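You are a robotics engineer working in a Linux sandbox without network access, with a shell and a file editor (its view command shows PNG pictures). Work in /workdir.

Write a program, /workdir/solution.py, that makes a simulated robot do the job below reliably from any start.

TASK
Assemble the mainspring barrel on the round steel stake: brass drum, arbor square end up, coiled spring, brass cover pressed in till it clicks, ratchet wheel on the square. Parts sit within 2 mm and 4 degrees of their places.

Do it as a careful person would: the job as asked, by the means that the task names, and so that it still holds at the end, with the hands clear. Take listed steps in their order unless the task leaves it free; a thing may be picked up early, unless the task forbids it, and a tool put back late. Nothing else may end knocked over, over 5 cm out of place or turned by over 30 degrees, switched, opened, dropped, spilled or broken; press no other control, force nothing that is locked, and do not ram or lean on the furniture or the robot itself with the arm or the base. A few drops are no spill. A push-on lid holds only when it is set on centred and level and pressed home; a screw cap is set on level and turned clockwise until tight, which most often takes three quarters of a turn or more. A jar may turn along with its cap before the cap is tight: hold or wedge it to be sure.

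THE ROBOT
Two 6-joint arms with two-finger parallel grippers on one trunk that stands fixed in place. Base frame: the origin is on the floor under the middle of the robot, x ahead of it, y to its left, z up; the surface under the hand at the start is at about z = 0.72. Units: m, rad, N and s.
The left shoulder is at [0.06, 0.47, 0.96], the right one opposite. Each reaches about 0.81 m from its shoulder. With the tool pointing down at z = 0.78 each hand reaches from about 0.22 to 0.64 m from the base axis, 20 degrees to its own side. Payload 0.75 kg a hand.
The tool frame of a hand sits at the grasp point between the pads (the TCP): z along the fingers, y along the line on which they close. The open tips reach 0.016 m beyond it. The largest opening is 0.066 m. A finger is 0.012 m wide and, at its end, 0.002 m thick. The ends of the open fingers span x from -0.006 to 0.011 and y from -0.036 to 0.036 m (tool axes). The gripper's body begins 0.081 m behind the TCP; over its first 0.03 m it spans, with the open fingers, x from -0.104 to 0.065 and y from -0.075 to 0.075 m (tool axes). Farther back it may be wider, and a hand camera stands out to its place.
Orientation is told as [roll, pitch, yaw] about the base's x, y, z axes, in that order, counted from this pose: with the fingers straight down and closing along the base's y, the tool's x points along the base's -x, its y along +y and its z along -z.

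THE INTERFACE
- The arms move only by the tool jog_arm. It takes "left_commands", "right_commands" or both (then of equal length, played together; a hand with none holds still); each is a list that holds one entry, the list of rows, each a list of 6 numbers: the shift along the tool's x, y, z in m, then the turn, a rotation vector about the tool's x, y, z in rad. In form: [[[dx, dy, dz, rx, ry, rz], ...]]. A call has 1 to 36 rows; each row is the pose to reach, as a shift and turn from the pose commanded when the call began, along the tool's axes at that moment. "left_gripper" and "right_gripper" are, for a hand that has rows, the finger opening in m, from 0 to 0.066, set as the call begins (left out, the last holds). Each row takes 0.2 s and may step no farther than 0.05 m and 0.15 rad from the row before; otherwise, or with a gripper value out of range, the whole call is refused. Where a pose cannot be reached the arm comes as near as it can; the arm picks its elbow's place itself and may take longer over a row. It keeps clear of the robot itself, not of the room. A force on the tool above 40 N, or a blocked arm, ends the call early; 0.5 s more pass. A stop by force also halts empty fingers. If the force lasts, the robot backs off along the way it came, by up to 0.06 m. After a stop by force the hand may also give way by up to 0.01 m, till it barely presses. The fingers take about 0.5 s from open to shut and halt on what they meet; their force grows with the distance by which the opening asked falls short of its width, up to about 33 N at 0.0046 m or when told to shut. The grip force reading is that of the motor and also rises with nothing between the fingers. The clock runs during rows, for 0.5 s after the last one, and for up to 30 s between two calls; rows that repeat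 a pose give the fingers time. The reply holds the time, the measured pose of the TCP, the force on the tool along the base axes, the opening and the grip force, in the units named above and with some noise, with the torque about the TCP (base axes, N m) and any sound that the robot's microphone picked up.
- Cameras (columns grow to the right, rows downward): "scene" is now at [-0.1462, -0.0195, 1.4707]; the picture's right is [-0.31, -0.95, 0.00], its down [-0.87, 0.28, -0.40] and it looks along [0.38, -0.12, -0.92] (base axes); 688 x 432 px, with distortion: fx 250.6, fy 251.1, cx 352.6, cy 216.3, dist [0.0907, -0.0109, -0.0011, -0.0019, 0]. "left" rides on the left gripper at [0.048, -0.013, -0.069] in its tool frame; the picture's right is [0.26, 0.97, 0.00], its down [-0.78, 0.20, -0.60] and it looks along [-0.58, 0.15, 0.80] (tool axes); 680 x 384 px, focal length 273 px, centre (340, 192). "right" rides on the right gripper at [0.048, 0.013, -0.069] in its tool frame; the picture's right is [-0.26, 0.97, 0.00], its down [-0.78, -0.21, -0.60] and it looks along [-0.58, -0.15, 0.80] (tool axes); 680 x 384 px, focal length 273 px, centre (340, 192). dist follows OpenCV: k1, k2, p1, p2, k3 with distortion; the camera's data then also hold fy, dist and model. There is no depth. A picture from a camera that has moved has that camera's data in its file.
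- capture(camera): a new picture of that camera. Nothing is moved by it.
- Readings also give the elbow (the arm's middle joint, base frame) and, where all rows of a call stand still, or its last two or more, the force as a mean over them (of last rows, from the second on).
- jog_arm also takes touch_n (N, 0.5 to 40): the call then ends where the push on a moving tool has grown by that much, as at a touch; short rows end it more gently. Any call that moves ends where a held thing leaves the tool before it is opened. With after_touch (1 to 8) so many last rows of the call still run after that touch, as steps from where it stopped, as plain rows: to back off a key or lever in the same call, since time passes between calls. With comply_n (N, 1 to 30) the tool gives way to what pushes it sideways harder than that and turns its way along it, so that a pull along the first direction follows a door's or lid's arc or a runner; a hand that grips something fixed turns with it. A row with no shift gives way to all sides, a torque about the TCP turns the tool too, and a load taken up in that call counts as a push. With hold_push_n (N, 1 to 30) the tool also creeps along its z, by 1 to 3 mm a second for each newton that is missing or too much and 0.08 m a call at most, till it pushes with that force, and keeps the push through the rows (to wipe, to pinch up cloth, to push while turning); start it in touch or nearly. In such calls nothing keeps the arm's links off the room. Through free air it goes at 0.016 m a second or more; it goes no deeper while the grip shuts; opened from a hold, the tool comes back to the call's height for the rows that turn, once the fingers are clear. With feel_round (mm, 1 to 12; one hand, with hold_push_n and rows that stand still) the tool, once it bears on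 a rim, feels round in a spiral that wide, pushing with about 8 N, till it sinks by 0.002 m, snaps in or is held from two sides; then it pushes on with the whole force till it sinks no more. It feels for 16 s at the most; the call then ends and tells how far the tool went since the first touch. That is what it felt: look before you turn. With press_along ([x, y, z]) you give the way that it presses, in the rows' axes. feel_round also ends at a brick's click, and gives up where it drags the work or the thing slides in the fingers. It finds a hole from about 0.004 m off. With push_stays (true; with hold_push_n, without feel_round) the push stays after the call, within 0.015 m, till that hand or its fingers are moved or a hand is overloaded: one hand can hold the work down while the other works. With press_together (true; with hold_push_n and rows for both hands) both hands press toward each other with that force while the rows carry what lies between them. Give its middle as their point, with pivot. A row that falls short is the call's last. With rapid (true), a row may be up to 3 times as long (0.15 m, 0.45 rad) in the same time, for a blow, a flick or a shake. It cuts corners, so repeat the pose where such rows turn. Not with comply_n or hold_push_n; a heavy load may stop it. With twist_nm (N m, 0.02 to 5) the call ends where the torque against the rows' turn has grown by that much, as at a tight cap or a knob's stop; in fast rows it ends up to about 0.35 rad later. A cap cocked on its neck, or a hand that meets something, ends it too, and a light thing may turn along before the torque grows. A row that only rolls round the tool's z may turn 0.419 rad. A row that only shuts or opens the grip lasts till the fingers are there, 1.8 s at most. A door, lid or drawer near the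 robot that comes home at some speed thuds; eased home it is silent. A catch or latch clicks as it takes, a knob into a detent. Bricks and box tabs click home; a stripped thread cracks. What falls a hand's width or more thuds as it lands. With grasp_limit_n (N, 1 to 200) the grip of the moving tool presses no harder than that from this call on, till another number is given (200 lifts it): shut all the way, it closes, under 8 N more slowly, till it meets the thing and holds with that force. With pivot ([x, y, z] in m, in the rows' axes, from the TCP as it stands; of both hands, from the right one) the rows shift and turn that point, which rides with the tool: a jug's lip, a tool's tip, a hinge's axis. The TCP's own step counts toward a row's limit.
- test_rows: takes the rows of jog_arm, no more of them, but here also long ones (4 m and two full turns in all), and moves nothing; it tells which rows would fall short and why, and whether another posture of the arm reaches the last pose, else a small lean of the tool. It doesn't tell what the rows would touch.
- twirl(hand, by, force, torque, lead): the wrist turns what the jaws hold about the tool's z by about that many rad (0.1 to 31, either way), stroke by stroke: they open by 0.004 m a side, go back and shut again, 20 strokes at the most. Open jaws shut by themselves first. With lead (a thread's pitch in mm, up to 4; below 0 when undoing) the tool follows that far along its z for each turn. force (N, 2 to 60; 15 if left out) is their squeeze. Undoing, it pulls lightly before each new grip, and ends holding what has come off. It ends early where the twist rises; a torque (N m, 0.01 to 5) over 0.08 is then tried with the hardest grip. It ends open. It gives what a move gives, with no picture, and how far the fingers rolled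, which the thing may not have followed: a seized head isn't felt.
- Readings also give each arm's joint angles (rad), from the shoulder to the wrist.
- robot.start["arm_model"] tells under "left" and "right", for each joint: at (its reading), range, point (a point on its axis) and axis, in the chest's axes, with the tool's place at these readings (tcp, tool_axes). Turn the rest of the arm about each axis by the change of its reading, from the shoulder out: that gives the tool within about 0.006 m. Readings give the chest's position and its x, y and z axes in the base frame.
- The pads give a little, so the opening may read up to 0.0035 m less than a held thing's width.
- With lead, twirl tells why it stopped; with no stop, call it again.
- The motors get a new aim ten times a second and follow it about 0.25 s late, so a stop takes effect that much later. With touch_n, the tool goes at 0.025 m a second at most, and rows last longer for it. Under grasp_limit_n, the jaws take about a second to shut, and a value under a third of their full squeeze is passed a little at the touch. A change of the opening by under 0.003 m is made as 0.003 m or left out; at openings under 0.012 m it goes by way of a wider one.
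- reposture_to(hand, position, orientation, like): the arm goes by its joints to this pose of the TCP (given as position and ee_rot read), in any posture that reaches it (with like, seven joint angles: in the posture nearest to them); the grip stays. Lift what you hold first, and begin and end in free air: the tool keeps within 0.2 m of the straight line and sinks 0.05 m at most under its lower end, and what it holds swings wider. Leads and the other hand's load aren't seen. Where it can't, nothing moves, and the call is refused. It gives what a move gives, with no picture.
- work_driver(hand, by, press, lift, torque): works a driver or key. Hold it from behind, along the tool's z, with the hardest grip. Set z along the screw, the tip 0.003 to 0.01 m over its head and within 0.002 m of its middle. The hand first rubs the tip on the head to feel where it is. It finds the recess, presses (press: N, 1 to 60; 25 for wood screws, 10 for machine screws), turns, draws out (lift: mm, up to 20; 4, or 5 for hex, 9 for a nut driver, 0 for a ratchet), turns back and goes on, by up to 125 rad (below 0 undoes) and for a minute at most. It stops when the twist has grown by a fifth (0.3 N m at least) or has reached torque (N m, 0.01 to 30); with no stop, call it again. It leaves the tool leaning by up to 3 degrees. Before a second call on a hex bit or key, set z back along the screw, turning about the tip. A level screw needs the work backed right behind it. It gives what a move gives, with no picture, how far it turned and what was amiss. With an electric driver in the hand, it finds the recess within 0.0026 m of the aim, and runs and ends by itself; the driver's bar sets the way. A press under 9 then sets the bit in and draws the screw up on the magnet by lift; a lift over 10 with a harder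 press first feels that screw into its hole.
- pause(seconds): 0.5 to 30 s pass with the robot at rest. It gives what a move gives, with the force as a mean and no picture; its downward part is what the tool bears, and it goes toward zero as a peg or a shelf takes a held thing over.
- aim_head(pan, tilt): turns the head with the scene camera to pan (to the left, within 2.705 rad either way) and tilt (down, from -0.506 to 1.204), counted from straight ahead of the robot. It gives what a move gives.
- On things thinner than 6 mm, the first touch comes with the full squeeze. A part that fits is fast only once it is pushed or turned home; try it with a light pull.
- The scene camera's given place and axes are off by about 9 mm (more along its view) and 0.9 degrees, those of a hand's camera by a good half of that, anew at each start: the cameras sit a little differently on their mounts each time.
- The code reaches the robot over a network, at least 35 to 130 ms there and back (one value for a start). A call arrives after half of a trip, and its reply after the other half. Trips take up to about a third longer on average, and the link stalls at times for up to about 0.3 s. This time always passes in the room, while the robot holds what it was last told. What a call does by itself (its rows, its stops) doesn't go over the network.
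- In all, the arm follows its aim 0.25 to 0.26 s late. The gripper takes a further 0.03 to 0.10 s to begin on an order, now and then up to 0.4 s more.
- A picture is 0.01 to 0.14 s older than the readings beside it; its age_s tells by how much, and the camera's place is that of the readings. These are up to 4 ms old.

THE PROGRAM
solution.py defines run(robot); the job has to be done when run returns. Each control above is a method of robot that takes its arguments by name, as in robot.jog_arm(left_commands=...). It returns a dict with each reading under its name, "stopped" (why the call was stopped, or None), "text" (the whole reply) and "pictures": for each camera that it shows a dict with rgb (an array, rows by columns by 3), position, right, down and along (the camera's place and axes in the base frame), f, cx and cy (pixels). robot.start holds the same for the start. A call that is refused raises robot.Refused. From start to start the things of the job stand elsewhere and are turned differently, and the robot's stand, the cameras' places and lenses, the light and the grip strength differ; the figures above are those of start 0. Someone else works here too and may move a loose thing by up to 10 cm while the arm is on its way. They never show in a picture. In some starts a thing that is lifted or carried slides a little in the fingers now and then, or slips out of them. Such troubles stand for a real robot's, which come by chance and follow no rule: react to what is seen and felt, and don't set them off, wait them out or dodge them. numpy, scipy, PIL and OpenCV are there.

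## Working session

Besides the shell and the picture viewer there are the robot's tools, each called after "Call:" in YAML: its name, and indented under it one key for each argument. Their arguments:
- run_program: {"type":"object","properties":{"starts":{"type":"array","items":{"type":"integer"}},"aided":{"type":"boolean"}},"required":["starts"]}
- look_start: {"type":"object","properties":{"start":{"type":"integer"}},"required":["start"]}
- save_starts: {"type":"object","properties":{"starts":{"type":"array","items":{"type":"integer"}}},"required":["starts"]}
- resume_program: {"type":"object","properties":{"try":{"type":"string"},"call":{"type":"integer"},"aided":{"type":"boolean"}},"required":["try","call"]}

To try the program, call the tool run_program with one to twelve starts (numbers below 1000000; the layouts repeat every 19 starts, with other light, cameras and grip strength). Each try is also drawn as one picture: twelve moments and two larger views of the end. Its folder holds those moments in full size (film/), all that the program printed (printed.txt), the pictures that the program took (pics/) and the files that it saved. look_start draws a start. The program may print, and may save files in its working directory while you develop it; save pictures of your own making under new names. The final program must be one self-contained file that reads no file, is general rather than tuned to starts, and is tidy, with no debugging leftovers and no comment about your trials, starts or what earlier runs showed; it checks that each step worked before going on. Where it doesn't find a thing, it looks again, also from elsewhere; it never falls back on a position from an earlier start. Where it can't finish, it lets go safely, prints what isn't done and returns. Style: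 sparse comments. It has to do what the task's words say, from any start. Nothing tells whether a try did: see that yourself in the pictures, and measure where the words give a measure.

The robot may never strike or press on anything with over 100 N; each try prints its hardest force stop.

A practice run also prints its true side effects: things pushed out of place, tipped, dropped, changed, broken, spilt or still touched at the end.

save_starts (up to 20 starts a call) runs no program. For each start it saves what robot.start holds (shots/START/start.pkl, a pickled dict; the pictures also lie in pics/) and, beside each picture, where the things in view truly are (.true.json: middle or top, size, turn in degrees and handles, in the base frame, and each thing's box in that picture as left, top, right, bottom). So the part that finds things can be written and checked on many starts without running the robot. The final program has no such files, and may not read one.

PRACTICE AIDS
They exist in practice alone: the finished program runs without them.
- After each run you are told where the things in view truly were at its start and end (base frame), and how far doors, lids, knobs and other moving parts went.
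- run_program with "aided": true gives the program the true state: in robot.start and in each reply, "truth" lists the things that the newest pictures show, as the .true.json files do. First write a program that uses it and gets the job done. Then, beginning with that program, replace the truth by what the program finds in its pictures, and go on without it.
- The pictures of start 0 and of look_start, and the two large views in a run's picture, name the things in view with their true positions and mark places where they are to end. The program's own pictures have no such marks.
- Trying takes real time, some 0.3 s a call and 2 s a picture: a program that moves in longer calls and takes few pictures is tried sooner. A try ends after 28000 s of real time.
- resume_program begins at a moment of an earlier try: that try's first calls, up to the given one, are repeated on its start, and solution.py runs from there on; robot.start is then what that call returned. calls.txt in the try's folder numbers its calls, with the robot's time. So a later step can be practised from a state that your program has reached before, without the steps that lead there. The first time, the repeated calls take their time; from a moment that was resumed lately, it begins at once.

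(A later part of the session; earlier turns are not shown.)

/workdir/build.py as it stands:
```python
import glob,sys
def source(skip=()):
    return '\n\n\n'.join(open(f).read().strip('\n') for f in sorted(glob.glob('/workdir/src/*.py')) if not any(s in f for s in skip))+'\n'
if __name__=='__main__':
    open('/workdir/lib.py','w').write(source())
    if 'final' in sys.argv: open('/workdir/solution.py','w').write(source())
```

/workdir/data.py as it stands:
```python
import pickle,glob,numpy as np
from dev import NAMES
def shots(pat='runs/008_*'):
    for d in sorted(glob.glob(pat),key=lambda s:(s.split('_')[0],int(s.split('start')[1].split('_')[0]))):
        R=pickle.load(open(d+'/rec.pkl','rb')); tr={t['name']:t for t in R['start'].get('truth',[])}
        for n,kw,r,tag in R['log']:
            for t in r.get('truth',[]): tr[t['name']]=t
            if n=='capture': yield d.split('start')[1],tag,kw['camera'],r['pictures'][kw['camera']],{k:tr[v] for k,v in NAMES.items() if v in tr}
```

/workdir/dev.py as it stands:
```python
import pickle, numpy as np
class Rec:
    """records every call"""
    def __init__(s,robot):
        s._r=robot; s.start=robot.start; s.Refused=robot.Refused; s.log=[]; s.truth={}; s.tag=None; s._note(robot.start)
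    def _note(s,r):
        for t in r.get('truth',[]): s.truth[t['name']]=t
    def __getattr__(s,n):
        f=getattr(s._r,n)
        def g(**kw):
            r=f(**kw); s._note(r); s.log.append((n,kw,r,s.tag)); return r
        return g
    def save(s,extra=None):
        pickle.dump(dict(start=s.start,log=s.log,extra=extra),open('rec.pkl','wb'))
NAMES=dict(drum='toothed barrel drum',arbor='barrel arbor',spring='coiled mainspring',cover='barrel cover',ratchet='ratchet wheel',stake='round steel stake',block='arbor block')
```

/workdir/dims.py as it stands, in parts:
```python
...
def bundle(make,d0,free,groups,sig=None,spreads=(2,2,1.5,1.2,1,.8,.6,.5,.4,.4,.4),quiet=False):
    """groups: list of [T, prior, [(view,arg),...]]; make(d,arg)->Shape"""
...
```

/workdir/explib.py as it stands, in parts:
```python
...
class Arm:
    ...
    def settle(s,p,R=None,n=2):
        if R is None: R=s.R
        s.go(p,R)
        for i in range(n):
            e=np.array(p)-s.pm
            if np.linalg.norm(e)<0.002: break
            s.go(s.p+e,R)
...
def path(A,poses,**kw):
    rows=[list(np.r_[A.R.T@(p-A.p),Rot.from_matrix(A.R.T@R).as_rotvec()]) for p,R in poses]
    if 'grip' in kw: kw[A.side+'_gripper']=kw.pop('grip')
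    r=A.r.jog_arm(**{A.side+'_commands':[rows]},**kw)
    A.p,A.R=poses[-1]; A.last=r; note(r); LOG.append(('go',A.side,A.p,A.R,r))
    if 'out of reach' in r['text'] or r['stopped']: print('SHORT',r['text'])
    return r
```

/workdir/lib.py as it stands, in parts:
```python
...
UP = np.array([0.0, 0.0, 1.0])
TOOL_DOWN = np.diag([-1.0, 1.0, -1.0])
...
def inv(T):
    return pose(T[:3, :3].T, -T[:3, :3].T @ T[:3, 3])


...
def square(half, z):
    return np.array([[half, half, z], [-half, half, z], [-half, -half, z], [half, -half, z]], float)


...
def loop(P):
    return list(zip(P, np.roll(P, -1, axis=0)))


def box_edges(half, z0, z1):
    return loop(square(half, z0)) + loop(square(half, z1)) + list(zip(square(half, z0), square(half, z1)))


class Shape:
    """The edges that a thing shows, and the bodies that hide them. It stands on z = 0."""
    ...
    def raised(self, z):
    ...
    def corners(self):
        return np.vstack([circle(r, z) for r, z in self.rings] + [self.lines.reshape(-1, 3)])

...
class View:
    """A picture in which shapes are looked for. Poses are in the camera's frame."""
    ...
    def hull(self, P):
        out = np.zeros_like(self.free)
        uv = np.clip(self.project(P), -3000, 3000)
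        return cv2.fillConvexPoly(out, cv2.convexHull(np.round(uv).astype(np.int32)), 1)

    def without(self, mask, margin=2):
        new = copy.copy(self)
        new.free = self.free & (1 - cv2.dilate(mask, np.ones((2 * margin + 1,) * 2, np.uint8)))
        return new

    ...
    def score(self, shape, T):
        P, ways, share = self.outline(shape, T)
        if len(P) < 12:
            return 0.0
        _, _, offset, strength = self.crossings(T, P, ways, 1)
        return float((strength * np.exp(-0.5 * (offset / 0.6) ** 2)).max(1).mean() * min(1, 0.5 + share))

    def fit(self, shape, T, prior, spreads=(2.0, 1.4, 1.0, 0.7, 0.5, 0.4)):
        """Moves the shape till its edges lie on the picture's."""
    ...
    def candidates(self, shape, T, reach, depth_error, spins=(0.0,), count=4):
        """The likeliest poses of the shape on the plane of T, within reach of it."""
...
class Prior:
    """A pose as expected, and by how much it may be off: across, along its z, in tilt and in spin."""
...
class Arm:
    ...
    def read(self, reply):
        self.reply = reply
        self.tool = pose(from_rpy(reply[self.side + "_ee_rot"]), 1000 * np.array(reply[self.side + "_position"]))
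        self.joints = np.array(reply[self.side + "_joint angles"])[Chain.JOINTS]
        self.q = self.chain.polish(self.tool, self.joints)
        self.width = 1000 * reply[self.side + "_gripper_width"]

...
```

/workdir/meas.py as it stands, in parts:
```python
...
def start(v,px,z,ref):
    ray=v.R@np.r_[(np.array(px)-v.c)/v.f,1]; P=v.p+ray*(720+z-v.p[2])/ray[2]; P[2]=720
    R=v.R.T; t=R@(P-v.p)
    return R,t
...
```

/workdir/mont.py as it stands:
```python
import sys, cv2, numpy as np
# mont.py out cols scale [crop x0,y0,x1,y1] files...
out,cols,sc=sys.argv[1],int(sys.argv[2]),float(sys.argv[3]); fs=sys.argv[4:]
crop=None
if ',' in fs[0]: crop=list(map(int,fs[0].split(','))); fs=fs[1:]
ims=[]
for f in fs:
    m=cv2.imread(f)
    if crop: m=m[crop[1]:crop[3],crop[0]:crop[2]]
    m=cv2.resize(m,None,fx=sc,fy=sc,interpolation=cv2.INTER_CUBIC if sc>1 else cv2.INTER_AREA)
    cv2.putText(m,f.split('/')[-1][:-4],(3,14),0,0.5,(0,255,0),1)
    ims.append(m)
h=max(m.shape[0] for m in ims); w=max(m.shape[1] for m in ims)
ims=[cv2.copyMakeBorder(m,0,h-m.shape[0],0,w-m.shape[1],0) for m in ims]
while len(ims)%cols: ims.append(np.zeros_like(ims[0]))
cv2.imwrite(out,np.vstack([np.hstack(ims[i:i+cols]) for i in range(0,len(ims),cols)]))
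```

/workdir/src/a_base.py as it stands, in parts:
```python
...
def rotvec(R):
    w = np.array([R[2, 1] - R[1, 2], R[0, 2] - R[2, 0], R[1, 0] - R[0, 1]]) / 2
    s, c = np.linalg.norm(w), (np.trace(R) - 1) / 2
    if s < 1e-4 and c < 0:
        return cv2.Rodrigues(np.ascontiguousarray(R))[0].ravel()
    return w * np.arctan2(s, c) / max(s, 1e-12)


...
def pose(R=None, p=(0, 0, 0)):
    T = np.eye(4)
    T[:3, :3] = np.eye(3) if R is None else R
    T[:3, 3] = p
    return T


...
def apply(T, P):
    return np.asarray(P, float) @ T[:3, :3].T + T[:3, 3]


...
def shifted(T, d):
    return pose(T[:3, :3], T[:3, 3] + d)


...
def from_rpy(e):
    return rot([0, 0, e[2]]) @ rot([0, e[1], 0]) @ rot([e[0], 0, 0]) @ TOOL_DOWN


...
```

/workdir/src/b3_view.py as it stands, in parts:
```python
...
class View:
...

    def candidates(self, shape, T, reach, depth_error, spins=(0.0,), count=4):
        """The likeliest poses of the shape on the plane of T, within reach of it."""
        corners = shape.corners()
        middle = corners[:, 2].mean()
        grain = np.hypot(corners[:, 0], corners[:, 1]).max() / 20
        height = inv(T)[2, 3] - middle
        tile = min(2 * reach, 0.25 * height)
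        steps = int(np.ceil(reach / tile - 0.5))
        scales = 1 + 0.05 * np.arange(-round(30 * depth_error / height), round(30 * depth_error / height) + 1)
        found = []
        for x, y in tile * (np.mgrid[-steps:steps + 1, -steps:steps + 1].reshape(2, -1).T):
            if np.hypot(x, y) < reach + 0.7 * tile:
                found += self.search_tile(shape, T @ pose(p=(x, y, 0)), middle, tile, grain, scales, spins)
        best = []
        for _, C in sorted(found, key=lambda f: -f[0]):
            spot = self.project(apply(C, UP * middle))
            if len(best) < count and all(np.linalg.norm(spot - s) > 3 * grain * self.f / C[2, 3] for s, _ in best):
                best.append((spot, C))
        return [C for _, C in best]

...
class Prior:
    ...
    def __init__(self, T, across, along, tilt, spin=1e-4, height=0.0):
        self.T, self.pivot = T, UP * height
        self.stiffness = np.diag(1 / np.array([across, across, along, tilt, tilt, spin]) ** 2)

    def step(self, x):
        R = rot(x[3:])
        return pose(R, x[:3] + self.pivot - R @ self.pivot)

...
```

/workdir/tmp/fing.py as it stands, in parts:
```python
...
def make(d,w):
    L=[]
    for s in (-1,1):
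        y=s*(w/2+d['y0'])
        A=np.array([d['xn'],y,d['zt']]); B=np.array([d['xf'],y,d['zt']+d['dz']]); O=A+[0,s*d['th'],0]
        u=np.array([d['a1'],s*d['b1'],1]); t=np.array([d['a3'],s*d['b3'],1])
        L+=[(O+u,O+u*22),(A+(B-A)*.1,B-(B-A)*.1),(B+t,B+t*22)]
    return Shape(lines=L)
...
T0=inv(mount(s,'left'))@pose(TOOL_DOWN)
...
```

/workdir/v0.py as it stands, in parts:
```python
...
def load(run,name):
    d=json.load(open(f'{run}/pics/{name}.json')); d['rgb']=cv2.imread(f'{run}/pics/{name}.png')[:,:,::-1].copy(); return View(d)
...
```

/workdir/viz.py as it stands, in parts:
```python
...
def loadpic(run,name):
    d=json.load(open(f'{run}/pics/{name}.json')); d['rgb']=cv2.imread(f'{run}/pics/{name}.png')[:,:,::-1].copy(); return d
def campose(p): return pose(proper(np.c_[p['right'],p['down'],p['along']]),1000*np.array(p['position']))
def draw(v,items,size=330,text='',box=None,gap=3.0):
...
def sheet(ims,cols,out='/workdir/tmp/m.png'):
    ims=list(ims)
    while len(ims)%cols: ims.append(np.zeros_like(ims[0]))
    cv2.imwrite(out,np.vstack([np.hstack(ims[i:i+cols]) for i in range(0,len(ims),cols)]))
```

View /workdir/tmp/m.png

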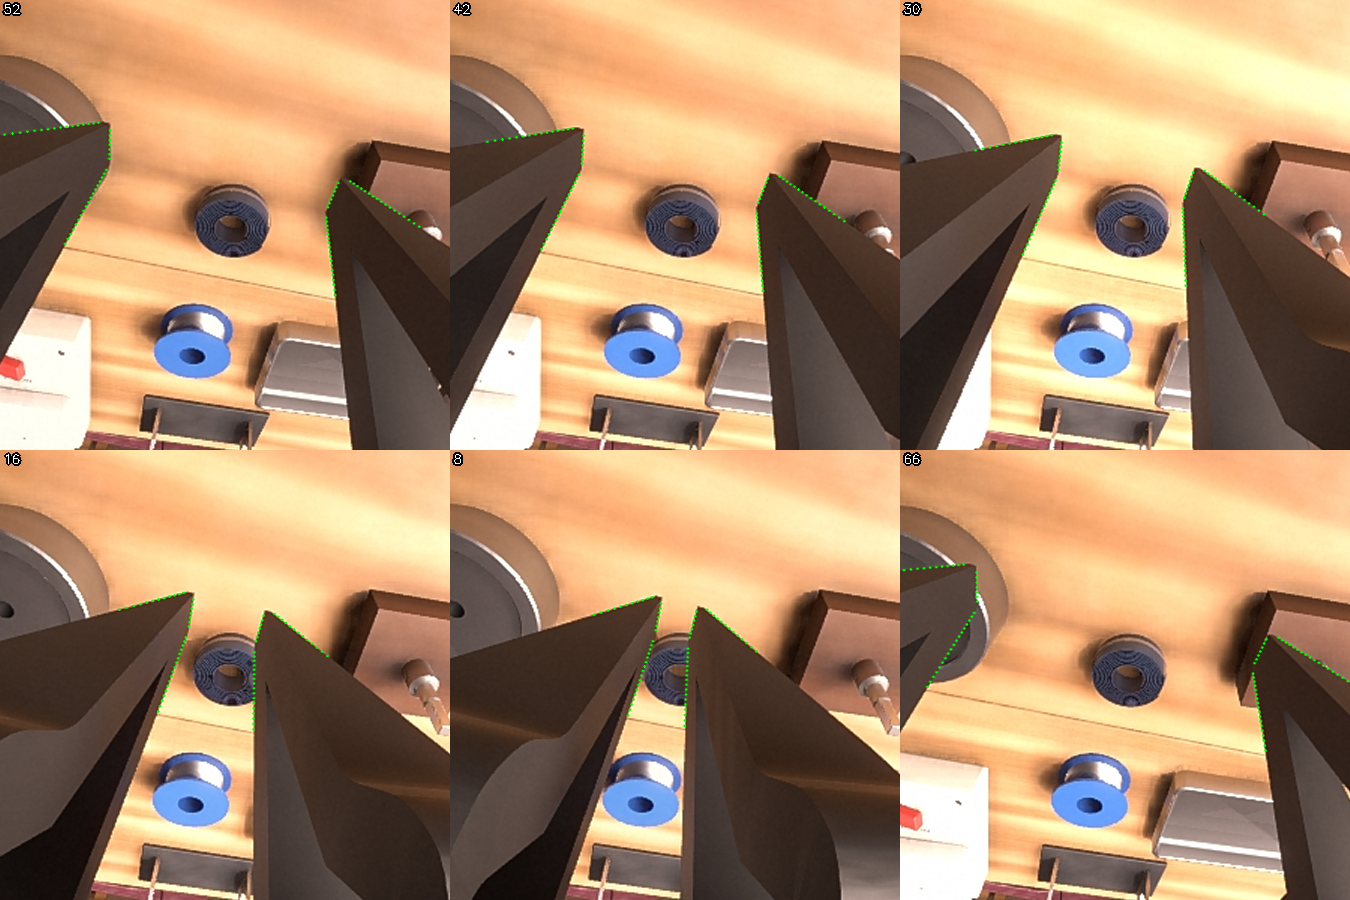

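```bash
cd /workdir; cat > tmp/fing2.py <<'E'
import sys,pickle,time; sys.path.insert(0,'/workdir')
from dims import *
from data import shots
np.set_printoptions(precision=3,suppress=True,linewidth=160)
exec(open('tmp/fing.py').read().split('d0=dict')[0].split('linewidth=160)')[1])
d,Ta=pickle.load(open('tmp/fing.pkl','rb'))
def mount(s,side): return inv(pose(from_rpy(s[side+'_ee_rot']),1000*np.array(s[side+'_position'])))@campose(s['pictures'][side])
G=[];ims=[];names=[]
for i in range(19):
  s=pickle.load(open(f'shots/{i}/start.pkl','rb'))
  for side in ('left','right'):
    v=View(s['pictures'][side]); T0=inv(mount(s,side))@pose(TOOL_DOWN); sh=make(d,66); t=time.time()
    pr=Prior(T0,8,8,.01,.01,-16)
    C=v.candidates(sh,T0,16,8,count=5); F=[v.fit(sh,c,pr,(4,3,2,1.4,1,.7,.5,.4)) for c in C]; sc=[v.score(sh,f) for f in F]; k=int(np.argmax(sc))
    D=inv(T0)@F[k]; off=apply(D,[0,0,-16])+[0,0,16]
    print(i,side,k,np.round(sc,2),off.round(1),np.degrees(rotvec(D[:3,:3])).round(1),round(time.time()-t,2))
    if sc[k]>.6: G.append([F[k],pr,[(v,66)]]); names.append(side)
    else: ims.append(draw(v,[(sh,F[k])],450,f'{i} {side}',box=(340,190,150)))
pics=[(View(loadpic('runs/004_start0',f'{n:03d}_left')),w) for n,w in ((62,52),(64,42),(67,30),(69,16),(71,8),(76,66))]
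d=bundle(make,d,['y0','xn','dz','th','a1','b1','a3','b3'],G+[[Ta,G[0][1],pics]],dict(a1=.1,b1=.1,a3=.1,b3=.05,y0=.5,dz=.3),spreads=(.7,.5,.5,.5,.4,.4))
for side in ('left','right'):
    o=np.array([np.r_[apply(inv(g[1].T)@g[0],[0,0,-16])+[0,0,16],np.degrees(rotvec((inv(g[1].T)@g[0])[:3,:3]))] for g,n in zip(G,names) if n==side]); print(side,o.mean(0),o.std(0))
if ims: sheet(ims[:6],3)
E
python3 tmp/fing2.py
```

```text
0 left 0 [0.93 0.33 0.33 0.35 0.31] [-2.3 -9.4  2.5] [-0.   0.4  0.2] 0.1
0 right 0 [0.93 0.44 0.34 0.36 0.34] [-2.5 -3.2  2.1] [-0.3 -0.  -0.3] 0.09
1 left 0 [0.7  0.26 0.38 0.3  0.24] [-3.4 -6.8  3.4] [0.1 0.1 1.2] 0.09
1 right 0 [0.87 0.46 0.36 0.31 0.25] [-8.7 -0.2  9.1] [-0.2  0.3 -0.3] 0.09
2 left 0 [0.83 0.37 0.39 0.32 0.28] [-4.8  0.8 11.3] [0.2 0.4 0. ] 0.09
2 right 0 [0.92 0.37 0.35 0.34 0.22] [-0.  -3.8  0. ] [-0.3  0.2  0.3] 0.09
3 left 0 [0.84 0.26 0.26 0.32 0.25] [-10.1   2.2   3.7] [ 0.4  0.2 -0.2] 0.1
3 right 0 [0.91 0.51 0.36 0.43 0.17] [-3.3 -0.5  0.5] [-0.1  0.4  0.2] 0.1
4 left 0 [0.73 0.28 0.2  0.42 0.31] [-2.3  2.1  0.5] [ 0.   0.5 -0.5] 0.1
4 right 0 [0.88 0.36 0.31 0.33 0.27] [-4.9  2.2  6.5] [0.1 0.3 0.3] 0.1
5 left 0 [0.66 0.25 0.27 0.27 0.45] [-5.  -0.5  7.1] [ 0.1 -0.   1.5] 0.09
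5 right 0 [0.92 0.36 0.4  0.31 0.13] [-11.5   1.   12.1] [ 0.1  0.1 -0.2] 0.1
6 left 0 [0.8  0.5  0.24 0.27 0.25] [-0.1  4.1  1.3] [ 0.4  0.5 -0.2] 0.09
6 right 0 [0.96 0.45 0.29 0.41 0.17] [ 4.4 -3.9 -6.2] [-0.   0.3  0.4] 0.09
7 left 0 [0.62 0.59 0.26 0.48 0.18] [-9.1  4.2 10.7] [ 0.3  0.4 -0.7] 0.09
7 right 0 [0.93 0.27 0.23 0.23 0.35] [ -9.6   0.1 -10.9] [-0.   0.3 -0.1] 0.11
8 left 0 [0.93 0.25 0.3  0.21 0.26] [ 0.8 -3.5 -4.6] [ 0.2  0.3 -0.7] 0.09
8 right 0 [0.92 0.34 0.24 0.49 0.27] [ 2.2 -0.5 -4.9] [-0.2  0.1  0.5] 0.09
9 left 0 [0.83 0.3  0.2  0.31 0.2 ] [ 1.9  1.7 -4.2] [-0.   0.1 -0.1] 0.09
9 right 0 [0.92 0.39 0.39 0.41 0.37] [ 2.2 -4.  -4.1] [-0.3  0.2  0.1] 0.09
10 left 0 [0.88 0.88 0.24 0.23 0.14] [ 0.8 -1.8 -2.5] [-0.1  0.2 -0.5] 0.09
10 right 0 [0.89 0.31 0.31 0.06 0.47] [-1.5 -3.  -2.4] [-0.1  0.3 -0.3] 0.09
11 left 0 [0.9  0.25 0.36 0.34 0.24] [-6.8 -3.3 -2. ] [-0.2  0.1 -0.3] 0.09
11 right 0 [0.89 0.39 0.32 0.31 0.18] [-2.5  0.8 -6.1] [ 0.  -0.   0.2] 0.09
12 left 0 [0.84 0.28 0.34 0.12 0.24] [ 0.9  7.  -0.4] [ 0.5 -0.3  0.4] 0.09
12 right 0 [0.9  0.32 0.06 0.22 0.04] [ 0.1 -8.  11. ] [-0.2  0.   0.4] 0.09
13 left 0 [0.91 0.45 0.32 0.4  0.28] [ -2.2  -3.3 -14.8] [ 0.  -0.2 -0.1] 0.09
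13 right 0 [0.94 0.36 0.29 0.46 0.32] [ 3.5  7.1 -6. ] [ 0.3  0.3 -0. ] 0.09
14 left 0 [0.9  0.29 0.19 0.34 0.26] [ 4.3 -3.9 -1.8] [-0.2  0.3 -0.2] 0.09
14 right 0 [0.92 0.25 0.22 0.27 0.3 ] [-0.5  5.2 -7.5] [0.3 0.3 0.2] 0.09
15 left 1 [0.54 0.62 0.29 0.28 0.28] [ 9. -2. -6.] [0.3 0.2 0.3] 0.09
15 right 0 [0.94 0.49 0.41 0.39 0.33] [  4.3  -5.6 -12.6] [-0.3 -0.  -0.1] 0.09
16 left 0 [0.74 0.37 0.35 0.18 0.25] [-5.9 -3.2 -2.6] [-0.   0.3  0.8] 0.09
16 right 0 [0.9  0.33 0.46 0.21 0.2 ] [-8.4 -1.9  1.9] [ 0.   0.2 -0.2] 0.09
17 left 0 [0.84 0.25 0.27 0.29 0.28] [-0.2  1.3 -4.4] [ 0.2  0.8 -0.3] 0.09
17 right 0 [0.9  0.31 0.25 0.44 0.2 ] [-0.4  4.2  2.6] [0.2 0.1 0.3] 0.09
18 left 1 [0.92 0.92 0.26 0.44 0.19] [ 4.  -6.2 -0.8] [ 0.1  0.3 -0.6] 0.09
18 right 0 [0.95 0.47 0.32 0.36 0.23] [-2.  -6.2  0.1] [-0.3  0.4 -0.3] 0.09
{'y0': -0.04, 'xn': -4.623, 'xf': 5.189, 'zt': -16.0, 'dz': -0.066, 'th': 1.882, 'a1': -0.209, 'b1': 0.419, 'a3': 0.349, 'b3': 0.094} rms 0.142 n 5168
left [-1.976 -1.077  0.015  0.032  0.036 -0.005] [4.698 4.075 5.933 0.203 0.227 0.61 ]
right [-2.427 -1.051 -0.572  0.065 -0.04   0.085] [4.613 3.863 6.834 0.163 0.143 0.265]
```

```bash
cd /workdir; cat > src/b2_parts.py <<'E'
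def turned(profile, rings, walls=()):
    """A lathe part. The rings and walls that show are given by their corners in the profile."""
    return Shape([profile[i] for i in rings], [(*profile[i], profile[i + 1][1]) for i in walls], profiles=[profile])


def finger_corners(width, side, back):
    """Near-outer, near-inner and far-inner edge of a finger, so far back from its tip."""
    return np.array([[-4.9 - 0.21 * back, side * (width / 2 + 1.85 + 0.42 * back), back],
                     [-4.9 - 0.30 * back, side * (width / 2 + 0.094 * back), back],
                     [4.9 + 0.35 * back, side * (width / 2 + 0.094 * back), back]])


def finger_tips(width):
    lines = []
    for side in (-1, 1):
        tip, near, far = (finger_corners(width, side, back) for back in (0, 1, 22))
        lines += [(near[0], far[0]), (near[2], far[2]), (tip[1] + [1, 0, 0], tip[2] - [1, 0, 0])]
    return Shape(lines=lines)
E
python3 build.py
cat > models.py <<'E'
from lib import *
def stake(d,a=None): return turned([(d['h'],5),(0,5),(0,0),(40,0),(40,d['H']-d['c']),(40-d['c'],d['H']),(d['r']+d['c2'],d['H']),(d['r'],d['H']-d['c3']),(d['r'],d['zf']),(d['h'],d['zf'])],[3,4,5,6,7,8,9],[3])
def drum(d,a=None): return turned([(d['h'],0),(29,0),(29,d['zf']),(d['R'],d['zf']),(d['R'],d['H']-d['c']),(d['R']-d['c'],d['H']),(d['r1']+d['c1'],d['H']),(d['r1'],d['H']-d['c1']),(d['r1'],d['zl']),(d['r2'],d['zl']),(d['r2'],d['zb']),(d['h']+d['ch'],d['zb']),(d['h'],d['zb']-d['ch'])],[0,3,4,5,6,7,8,9,10,11,12],[3])
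def cover(d,a=None): return turned([(d['h'],0),(23.5,0),(23.5,d['t']),(d['R']+d['f'],d['t']),(d['R'],d['t']+d['f']),(d['R'],d['H']-d['c']),(d['R']-d['c'],d['H']),(d['h'],d['H'])],[1,2,3,4,5,6,7],[4])
def spring(d,a=None): return turned([(d['h'],0),(d['R'],0),(d['R'],d['H']),(d['h'],d['H'])],[0,1,2,3],[1])
def ratchet(d,a=None):
    s=turned([(0,0),(d['r'],0),(d['r'],d['t']),(d['R'],d['t']),(d['R'],d['H']),(0,d['H'])],[3,4],[3])
    a=np.arange(24)*np.pi/12+d['ph']; P=np.stack([np.c_[d['r']*np.cos(a+d['dp']),d['r']*np.sin(a+d['dp']),0*a+d['t']],np.c_[16.5*np.cos(a),16.5*np.sin(a),0*a+d['t']]][::d['o']],1).reshape(-1,3)
    return s+Shape(lines=loop(P)+loop(square(d['s'],d['H'])))
def ratchet0(d,a=None): return turned([(3.2,0),(15.5,0),(15.5,3),(7,3),(7,11),(3.2,11)],[2,3,4,5],[3])
def arbor(d,a=None):
    s=turned([(0,0),(4,0),(4,d['z0']),(7,d['z0']),(7,d['z1']),(d['r1'],d['z2']),(d['r2'],d['z2']),(d['r2'],d['z3']),(0,d['z3'])],[3,4,5,6,7],[3,6])
    return s+Shape(lines=box_edges(d['s'],d['z3'],d['H']),boxes=[(d['s'],d['z3'],d['H'])])
def block(d,a=None): return Shape(lines=box_edges(30,0,22),boxes=[(30,0,22)])
def both(d,a=None): return block(d)+arbor(d).raised(10)
D=dict(stake=dict(H=30,h=4.45,c=1,r=30.55,c2=1,c3=1,zf=26),
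 drum=dict(H=23,h=4.16,zf=5,R=26.5,c=.5,r1=23.5,c1=.5,zl=20,r2=21.9,zb=3.6,ch=.8),
 cover=dict(h=4.2,t=2.66,R=8.05,f=1,c=.5,H=10.75),spring=dict(h=9.1,R=20,H=15),
 ratchet=dict(r=14.5,t=3,R=7,H=11,s=3,ph=0.,dp=0.,o=1),arbor=dict(z0=12,z1=27,r1=5.5,z2=28.5,r2=4,z3=40,s=2.75,H=57))
def mount(s,side): return inv(pose(from_rpy(s[side+'_ee_rot']),1000*np.array(s[side+'_position'])))@campose(s['pictures'][side])
def fmask(v,F,w):
    m=np.zeros_like(v.free)
    for s in (-1,1): m|=v.hull(apply(F,np.vstack([finger_corners(w,s,b) for b in (0,62)])))
    return m
E
cat > tmp/cal.py <<'E'
import sys,pickle,time; sys.path.insert(0,'/workdir')
from dims import *
from models import *
from data import shots
np.set_printoptions(precision=2,suppress=True,linewidth=160)
S={}
for st,tag,cam,p,tr in shots():
    if cam!='scene': S.setdefault((st,cam),[]).append(p)
out={};ims=[]
for (st,cam),ps in S.items():
    s=pickle.load(open(f'runs/008_start{st}/rec.pkl','rb'))['start']
    T0=inv(mount(s,cam))@pose(TOOL_DOWN,(2.2,0,16)); pr=Prior(T0,8,8,.006,.006); sh=finger_tips(66); vs=[View(p) for p in ps[:6]]
    F=[v.fit(sh,c,pr,(4,3,2,1.4,1,.7,.5,.4)) for v in vs[:3] for c in v.candidates(sh,T0,20,12,count=2)]
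    F=max(F,key=lambda f:sum(v.score(sh,f) for v in vs))
    each=np.array([(inv(F)@v.fit(sh,F,pr,(1,.7,.5,.4)))[:3,3] for v in vs])
    G=[[F,pr,[(v,0) for v in vs]]]; bundle(lambda d,a:sh,{},[],G,spreads=(1,.7,.5,.4),quiet=True); F=G[0][0]
    D=inv(T0)@F; print(st,cam,D[:3,3],np.degrees(rotvec(D[:3,:3])),each.std(0),np.mean([v.score(sh,F) for v in vs]).round(2))
    out[st,cam]=F
    if len(ims)<4: v=vs[0]; m=v.rgb[:,:,::-1].astype(np.uint8).copy(); cv2.drawContours(m,cv2.findContours(fmask(v,F,66),0,1)[0],-1,(0,255,0)); ims.append(m)
pickle.dump(out,open('tmp/cal.pkl','wb')); sheet(ims,2)
E
python3 tmp/cal.py
```

```text
Traceback (most recent call last):
  File "/workdir/tmp/cal.py", line 12, in <module>
    T0=inv(mount(s,cam))@pose(TOOL_DOWN,(2.2,0,16)); pr=Prior(T0,8,8,.006,.006); sh=finger_tips(66); vs=[View(p) for p in ps[:6]]
           ~~~~~^^^^^^^
  File "/workdir/models.py", line 20, in mount
    def mount(s,side): return inv(pose(from_rpy(s[side+'_ee_rot']),1000*np.array(s[side+'_position'])))@campose(s['pictures'][side])
                                                                                                        ^^^^^^^
NameError: name 'campose' is not defined
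```

View /workdir/tmp/m.png

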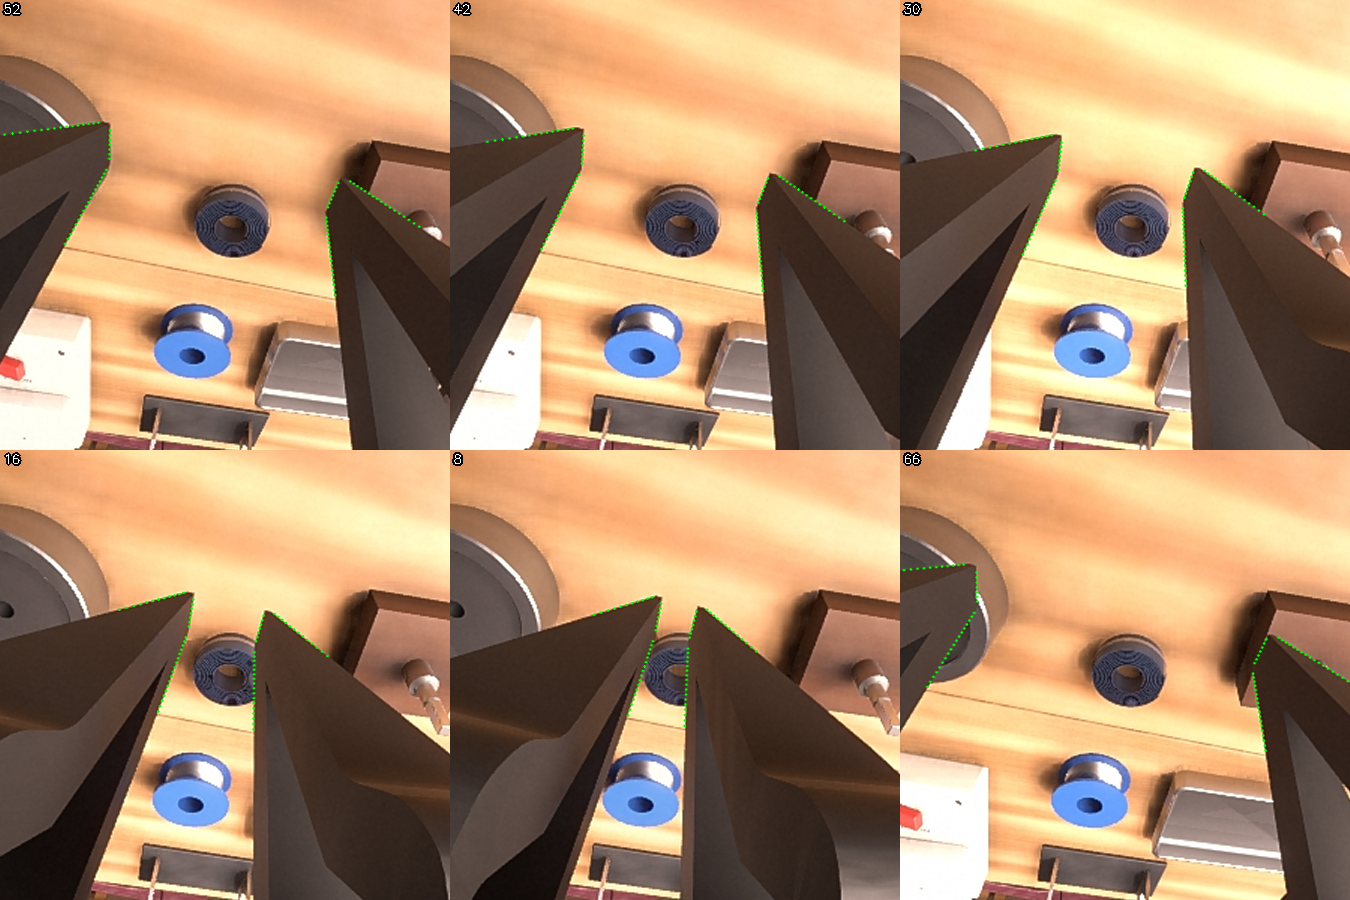

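```bash
cd /workdir; sed -i 's/^from lib import \*/from viz import */' models.py; python3 tmp/cal.py
```

```text
1 left [ 1.39 -3.16 -4.66] [ 0.11  0.02 -0.29] [0.02 0.02 0.06] 0.93
1 right [-6.47 -0.18  9.15] [-0.04 -0.02 -0.25] [0.01 0.02 0.03] 0.88
2 left [-2.67  0.8  11.53] [-0.03  0.13 -0.08] [0.01 0.01 0.04] 0.9
2 right [ 2.2  -3.83  0.17] [-0.17 -0.1   0.27] [0.02 0.05 0.03] 0.92
4 left [-0.18  2.06  0.76] [-0.3   0.34 -0.6 ] [0.02 0.01 0.06] 0.88
4 right [-2.8   2.18  6.57] [0.17 0.24 0.24] [0.01 0.03 0.04] 0.88
6 left [2.13 4.13 1.19] [ 0.37  0.23 -0.16] [0.03 0.04 0.19] 0.78
6 right [ 6.56 -3.93 -6.16] [0.22 0.08 0.48] [0.01 0.01 0.03] 0.96
7 left [-0.51  4.98 -8.69] [ 0.26  0.14 -0.11] [0.03 0.03 0.11] 0.82
7 right [ -7.46   0.14 -10.87] [-0.04  0.12 -0.08] [0.01 0.01 0.02] 0.96
10 left [ 2.96 -1.8  -2.59] [-0.22  0.02 -0.53] [0.01 0.02 0.1 ] 0.86
10 right [ 0.68 -2.99 -2.32] [ 0.11  0.1  -0.25] [0.01 0.03 0.11] 0.9
11 left [-4.68 -3.31 -2.04] [-0.44 -0.08 -0.35] [0.02 0.01 0.04] 0.87
11 right [-0.39  0.77 -6.  ] [ 0.18 -0.25  0.32] [0.02 0.01 0.05] 0.93
15 left [11.15 -1.95 -5.56] [-0.07  0.04  0.06] [0.02 0.02 0.06] 0.91
15 right [  6.48  -5.59 -12.53] [-0.25 -0.23 -0.17] [0.01 0.01 0.03] 0.96
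17 left [ 1.91  1.34 -4.32] [-0.05  0.8  -0.39] [0.02 0.01 0.04] 0.93
17 right [1.85 4.3  2.7 ] [ 0.2  -0.26  0.21] [0.02 0.01 0.03] 0.95
22 left [-3.79 -2.84 -0.75] [-0.16  0.45  0.06] [0.02 0.03 0.08] 0.91
22 right [-5.91 -2.03 -1.57] [-0.05 -0.08  0.26] [0.01 0.01 0.02] 0.96
24 left [ 4.16 -5.59  0.54] [-0.03 -0.19  0.21] [0.01 0.02 0.04] 0.93
24 right [ 1.01  0.51 -2.2 ] [-0.32 -0.09  0.1 ] [0.01 0.01 0.02] 0.96
28 left [ 8.65  2.87 -2.91] [0.14 0.15 0.04] [0.02 0.03 0.05] 0.9
28 right [ 0.83 -1.03 -6.32] [0.09 0.23 0.09] [0.01 0.01 0.04] 0.96
```

```bash
cd /workdir; cat > tmp/close.py <<'E'
import sys,pickle,time; sys.path.insert(0,'/workdir')
from dims import *
from models import *
from data import shots
np.set_printoptions(precision=2,suppress=True,linewidth=160)
cal=pickle.load(open('tmp/cal.pkl','rb'))
MK=dict(stake=stake,drum=drum,cover=cover,spring=spring,ratchet=ratchet0,arbor=both)
out=[];ims={}
for st,tag,cam,p,tr in shots():
    if not isinstance(tag,tuple) or tag[0] not in sys.argv: continue
    n=tag[0]; v=View(p); v=v.without(fmask(v,cal[st,cam],66)); c=1000*np.array(tr[n]['centre'])
    T0=inv(campose(p))@pose(p=(c[0],c[1],720)); sh=MK[n](D[n]); t=time.time(); h=sh.corners()[:,2].mean()
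    C=v.candidates(sh if n!='arbor' else block(0),T0,30,14,count=3,spins=np.arange(12)*np.pi/24 if n=='arbor' else (0.,))
    F=[v.fit(sh,c,Prior(c,10,10,.05,.1 if n=='arbor' else 1e-4,h),(3,2.2,1.6,1.2,1,.7,.5,.4)) for c in C]; sc=[v.score(sh,f) for f in F]
    if not sc: print(st,tag,'none'); continue
    k=int(np.argmax(sc)); E=inv(T0)@F[k]
    print(st,n,tag[1],k,np.round(sc,2),E[:3,3].round(0),np.degrees(E[:2,2]).round(1),round(time.time()-t,2))
    out.append((st,tag,cam,F[k],sc[k])); ims.setdefault(n,[]).append(draw(v,[(sh,F[k])],240,f'{st} {sc[k]:.2f}'))
for n in ims: sheet(ims[n],6,f'tmp/c_{n}.png'); pickle.dump([o for o in out if o[1][0]==n],open(f'tmp/c_{n}.pkl','wb'))
E
python3 tmp/close.py stake drum
```

```text
1 drum 80 0 [0.62 0.07 0.06] [ 7. -0. -4.] [-1.2 -1. ] 0.16
1 drum 38 0 [0.59 0.17 0.1 ] [ 6. -1. -4.] [-1.2 -1.2] 0.21
1 stake 80 0 [0.7  0.12 0.07] [ 2. -3. -6.] [-1.5 -1.3] 0.15
1 stake 38 0 [0.78 0.14 0.13] [ 1. -3. -5.] [-1.4 -1. ] 0.19
2 drum 80 0 [0.59 0.15 0.06] [-3.  1. 11.] [-0.2 -0.9] 0.16
2 drum 38 0 [0.57 0.13 0.09] [-3.  1. 12.] [-0.2 -0.5] 0.2
2 stake 80 0 [0.71 0.27 0.19] [-4.  7.  9.] [ 0.  -0.7] 0.13
2 stake 38 0 [0.69 0.19 0.12] [-4.  7.  9.] [-0.1 -0.6] 0.21
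4 drum 80 0 [0.48 0.21 0.07] [2. 2. 1.] [-1.3 -2.2] 0.16
4 drum 38 0 [0.42 0.24 0.15] [1. 0. 1.] [-1.  -2.3] 0.21
4 stake 80 0 [0.57 0.2  0.1 ] [3. 3. 1.] [-1.2 -2.6] 0.14
4 stake 38 0 [0.57 0.18 0.12] [2. 1. 1.] [-1.6 -2.4] 0.2
6 stake 80 0 [0.64 0.21 0.15] [ 6. -3.  6.] [0.1 2. ] 0.14
6 stake 38 0 [0.57 0.2  0.15] [ 6. -1.  5.] [-0.2  2.1] 0.33
6 drum 80 1 [0.39 0.56 0.35] [ 7.  3. -3.] [ 0.4 -2.3] 0.16
6 drum 38 0 [0.53 0.23 0.18] [ 9.  1. -0.] [ 0.  -3.2] 0.19
7 drum 80 1 [0.32 0.54 0.28] [  9. -13.  -2.] [-0.   2.9] 0.14
7 drum 38 0 [0.55 0.19 0.2 ] [11. -8. -3.] [-0.1  2.6] 0.23
7 stake 80 1 [0.7  0.7  0.25] [-8. -0. -8.] [2.4 3.1] 0.14
7 stake 38 0 [0.76 0.27 0.15] [-6.  3. -8.] [2.3 3. ] 0.18
10 drum 80 0 [0.59 0.3  0.09] [-2. -2. -5.] [-1.1 -2.3] 0.17
10 drum 38 0 [0.58 0.2  0.24] [-4. -4. -5.] [-1.1 -2.1] 0.21
10 stake 80 0 [0.68 0.28 0.12] [ 4. -2. -4.] [-1.7 -2.9] 0.14
10 stake 38 0 [0.64 0.22 0.2 ] [ 2. -5. -4.] [-1.8 -2.6] 0.2
11 stake 80 0 [0.72 0.32 0.28] [-2. -0. -3.] [-1.8 -0.6] 0.13
11 stake 38 0 [0.76 0.2  0.13] [-3. -0. -2.] [-1.8 -0.5] 0.19
11 drum 80 0 [0.45 0.23 0.05] [ 5.  2. -8.] [-3.5  1.4] 0.16
11 drum 38 0 [0.4  0.18 0.1 ] [ 2.  4. -7.] [-3.   1.7] 0.21
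15 drum 80 0 [0.51 0.14 0.06] [-1. -8. -4.] [2.1 0.5] 0.15
15 drum 38 0 [0.55 0.27 0.23] [ 1. -8. -5.] [2.1 0.3] 0.2
15 stake 80 0 [0.6  0.2  0.16] [  1. -10.  -1.] [3.2 0.8] 0.14
15 stake 38 0 [0.6  0.16 0.19] [ 3. -9. -1.] [2.8 1. ] 0.21
17 drum 80 0 [0.58 0.38 0.1 ] [-0. -3. -3.] [1.4 1.4] 0.17
17 drum 38 0 [0.57 0.1  0.12] [ 1. -2. -3.] [1.3 1. ] 0.2
17 stake 80 0 [0.65 0.2  0.24] [-1. -4. -2.] [1.7 1.1] 0.15
17 stake 38 0 [0.72 0.13 0.12] [ 0. -3. -2.] [1.7 1.1] 0.19
22 drum 80 0 [0.5  0.08 0.04] [-1.  0. -1.] [ 0.2 -0.8] 0.18
22 drum 38 0 [0.47 0.12 0.2 ] [-1. -1. -2.] [ 0.1 -1. ] 0.21
22 stake 80 1 [0.72 0.72 0.16] [-5.  3. -4.] [ 0.6 -0.9] 0.12
22 stake 38 1 [0.26 0.29 0.1 ] [ -8.  -6. -12.] [3.4 4.5] 0.19
24 drum 80 1 [0.11 0.65 0.11] [-7. -4. -4.] [ 0. -5.] 0.15
24 drum 38 0 [0.61 0.33 0.22] [ -8. -10.  -3.] [-0.3 -4.5] 0.22
24 stake 80 0 [0.76 0.25 0.22] [ 5.  5. -0.] [-1.3 -5.3] 0.16
24 stake 38 0 [0.75 0.23 0.17] [ 4.  1. -0.] [-1.2 -5.1] 0.19
28 drum 80 0 [0.5  0.32 0.23] [ 12. -13.  -4.] [-3.2 -0.5] 0.17
28 drum 38 0 [0.53 0.27 0.05] [ 10. -13.  -4.] [-3.  -0.2] 0.21
28 stake 80 0 [0.6  0.25 0.09] [  7. -18.  -6.] [-3.3 -0. ] 0.16
28 stake 38 0 [0.67 0.11 0.06] [  5. -17.  -6.] [-3.4 -0. ] 0.18
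```

```bash
cd /workdir; python3 - <<'E'
s=open('src/b3_view.py').read()
s=s.replace('''    def candidates(self,''','''    def settle(self, shape, T, prior):
        """The best of several fits, begun around T. Returns its score and pose."""
        T = self.fit(shape, T, prior, (3.0, 2.2, 1.6, 1.2, 0.8, 0.5))
        best = self.score(shape, T), T
        tilt = min(prior.tilt, 0.05)
        for _ in range(2):
            before, T = best
            pivot = apply(T, prior.pivot)
            nudges = [shifted(T, pivot * s * min(0.03, prior.along / pivot[2])) for s in (-1, 1)]
            nudges += [T @ prior.step(s * tilt * np.eye(6)[i]) for i in (3, 4) for s in (-1, 1) if tilt > 0.015]
            for N in nudges:
                N = self.fit(shape, N, prior, (1.4, 0.9, 0.6))
                best = max(best, (self.score(shape, N), N), key=lambda b: b[0])
            if best[0] < before + 0.02:
                break
        T = self.fit(shape, best[1], prior, (0.6, 0.5, 0.4))
        return self.score(shape, T), T

    def candidates(self,''')
s=s.replace("self.T, self.pivot = T, UP * height","self.T, self.along, self.tilt, self.pivot = T, along, tilt, UP * height")
open('src/b3_view.py','w').write(s)
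s=open('tmp/close.py').read()
s=s.replace("F=[v.fit(sh,c,Prior(c,10,10,.05,.1 if n=='arbor' else 1e-4,h),(3,2.2,1.6,1.2,1,.7,.5,.4)) for c in C]; sc=[v.score(sh,f) for f in F]","R=[v.settle(sh,c,Prior(c,10,10,.05,.1 if n=='arbor' else 1e-4,h)) for c in C]; sc=[r[0] for r in R]; F=[r[1] for r in R]")
s=s.replace("    print(st,n,","    if '-q' not in sys.argv: print(st,n,")
s+="for n in ims: print(n,np.round([o[4] for o in out if o[1][0]==n],2))\n"
open('tmp/close.py','w').write(s)
E
python3 build.py; python3 tmp/close.py stake drum cover spring ratchet arbor -q; python3 mont.py tmp/m.png 1 1 tmp/c_cover.png tmp/c_spring.png
```

```text
drum [0.62 0.59 0.59 0.57 0.48 0.42 0.57 0.53 0.54 0.55 0.59 0.58 0.45 0.4  0.51 0.55 0.58 0.57 0.5  0.47 0.65 0.61 0.5  0.53]
arbor [0.16 0.67 0.66 0.65 0.5  0.55 0.68 0.7  0.23 0.65 0.14 0.64 0.61 0.57 0.68 0.65 0.62 0.59 0.59 0.61 0.12 0.67 0.68 0.71]
stake [0.7  0.78 0.71 0.69 0.57 0.57 0.64 0.57 0.7  0.76 0.68 0.64 0.72 0.76 0.6  0.6  0.65 0.72 0.72 0.29 0.76 0.75 0.6  0.67]
spring [0.62 0.6  0.58 0.55 0.56 0.15 0.54 0.53 0.69 0.66 0.61 0.65 0.47 0.48 0.59 0.6  0.53 0.56 0.55 0.6  0.63 0.61 0.72 0.7 ]
cover [0.65 0.61 0.59 0.56 0.44 0.46 0.64 0.65 0.62 0.04 0.59 0.65 0.64 0.62 0.55 0.55 0.65 0.66 0.66 0.62 0.55 0.54 0.57 0.56]
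ratchet [0.38 0.29 0.3  0.27 0.32 0.25 0.36 0.3  0.34 0.25 0.41 0.35 0.24 0.25 0.38 0.34 0.28 0.24 0.36 0.3  0.41 0.3  0.43 0.39]
```

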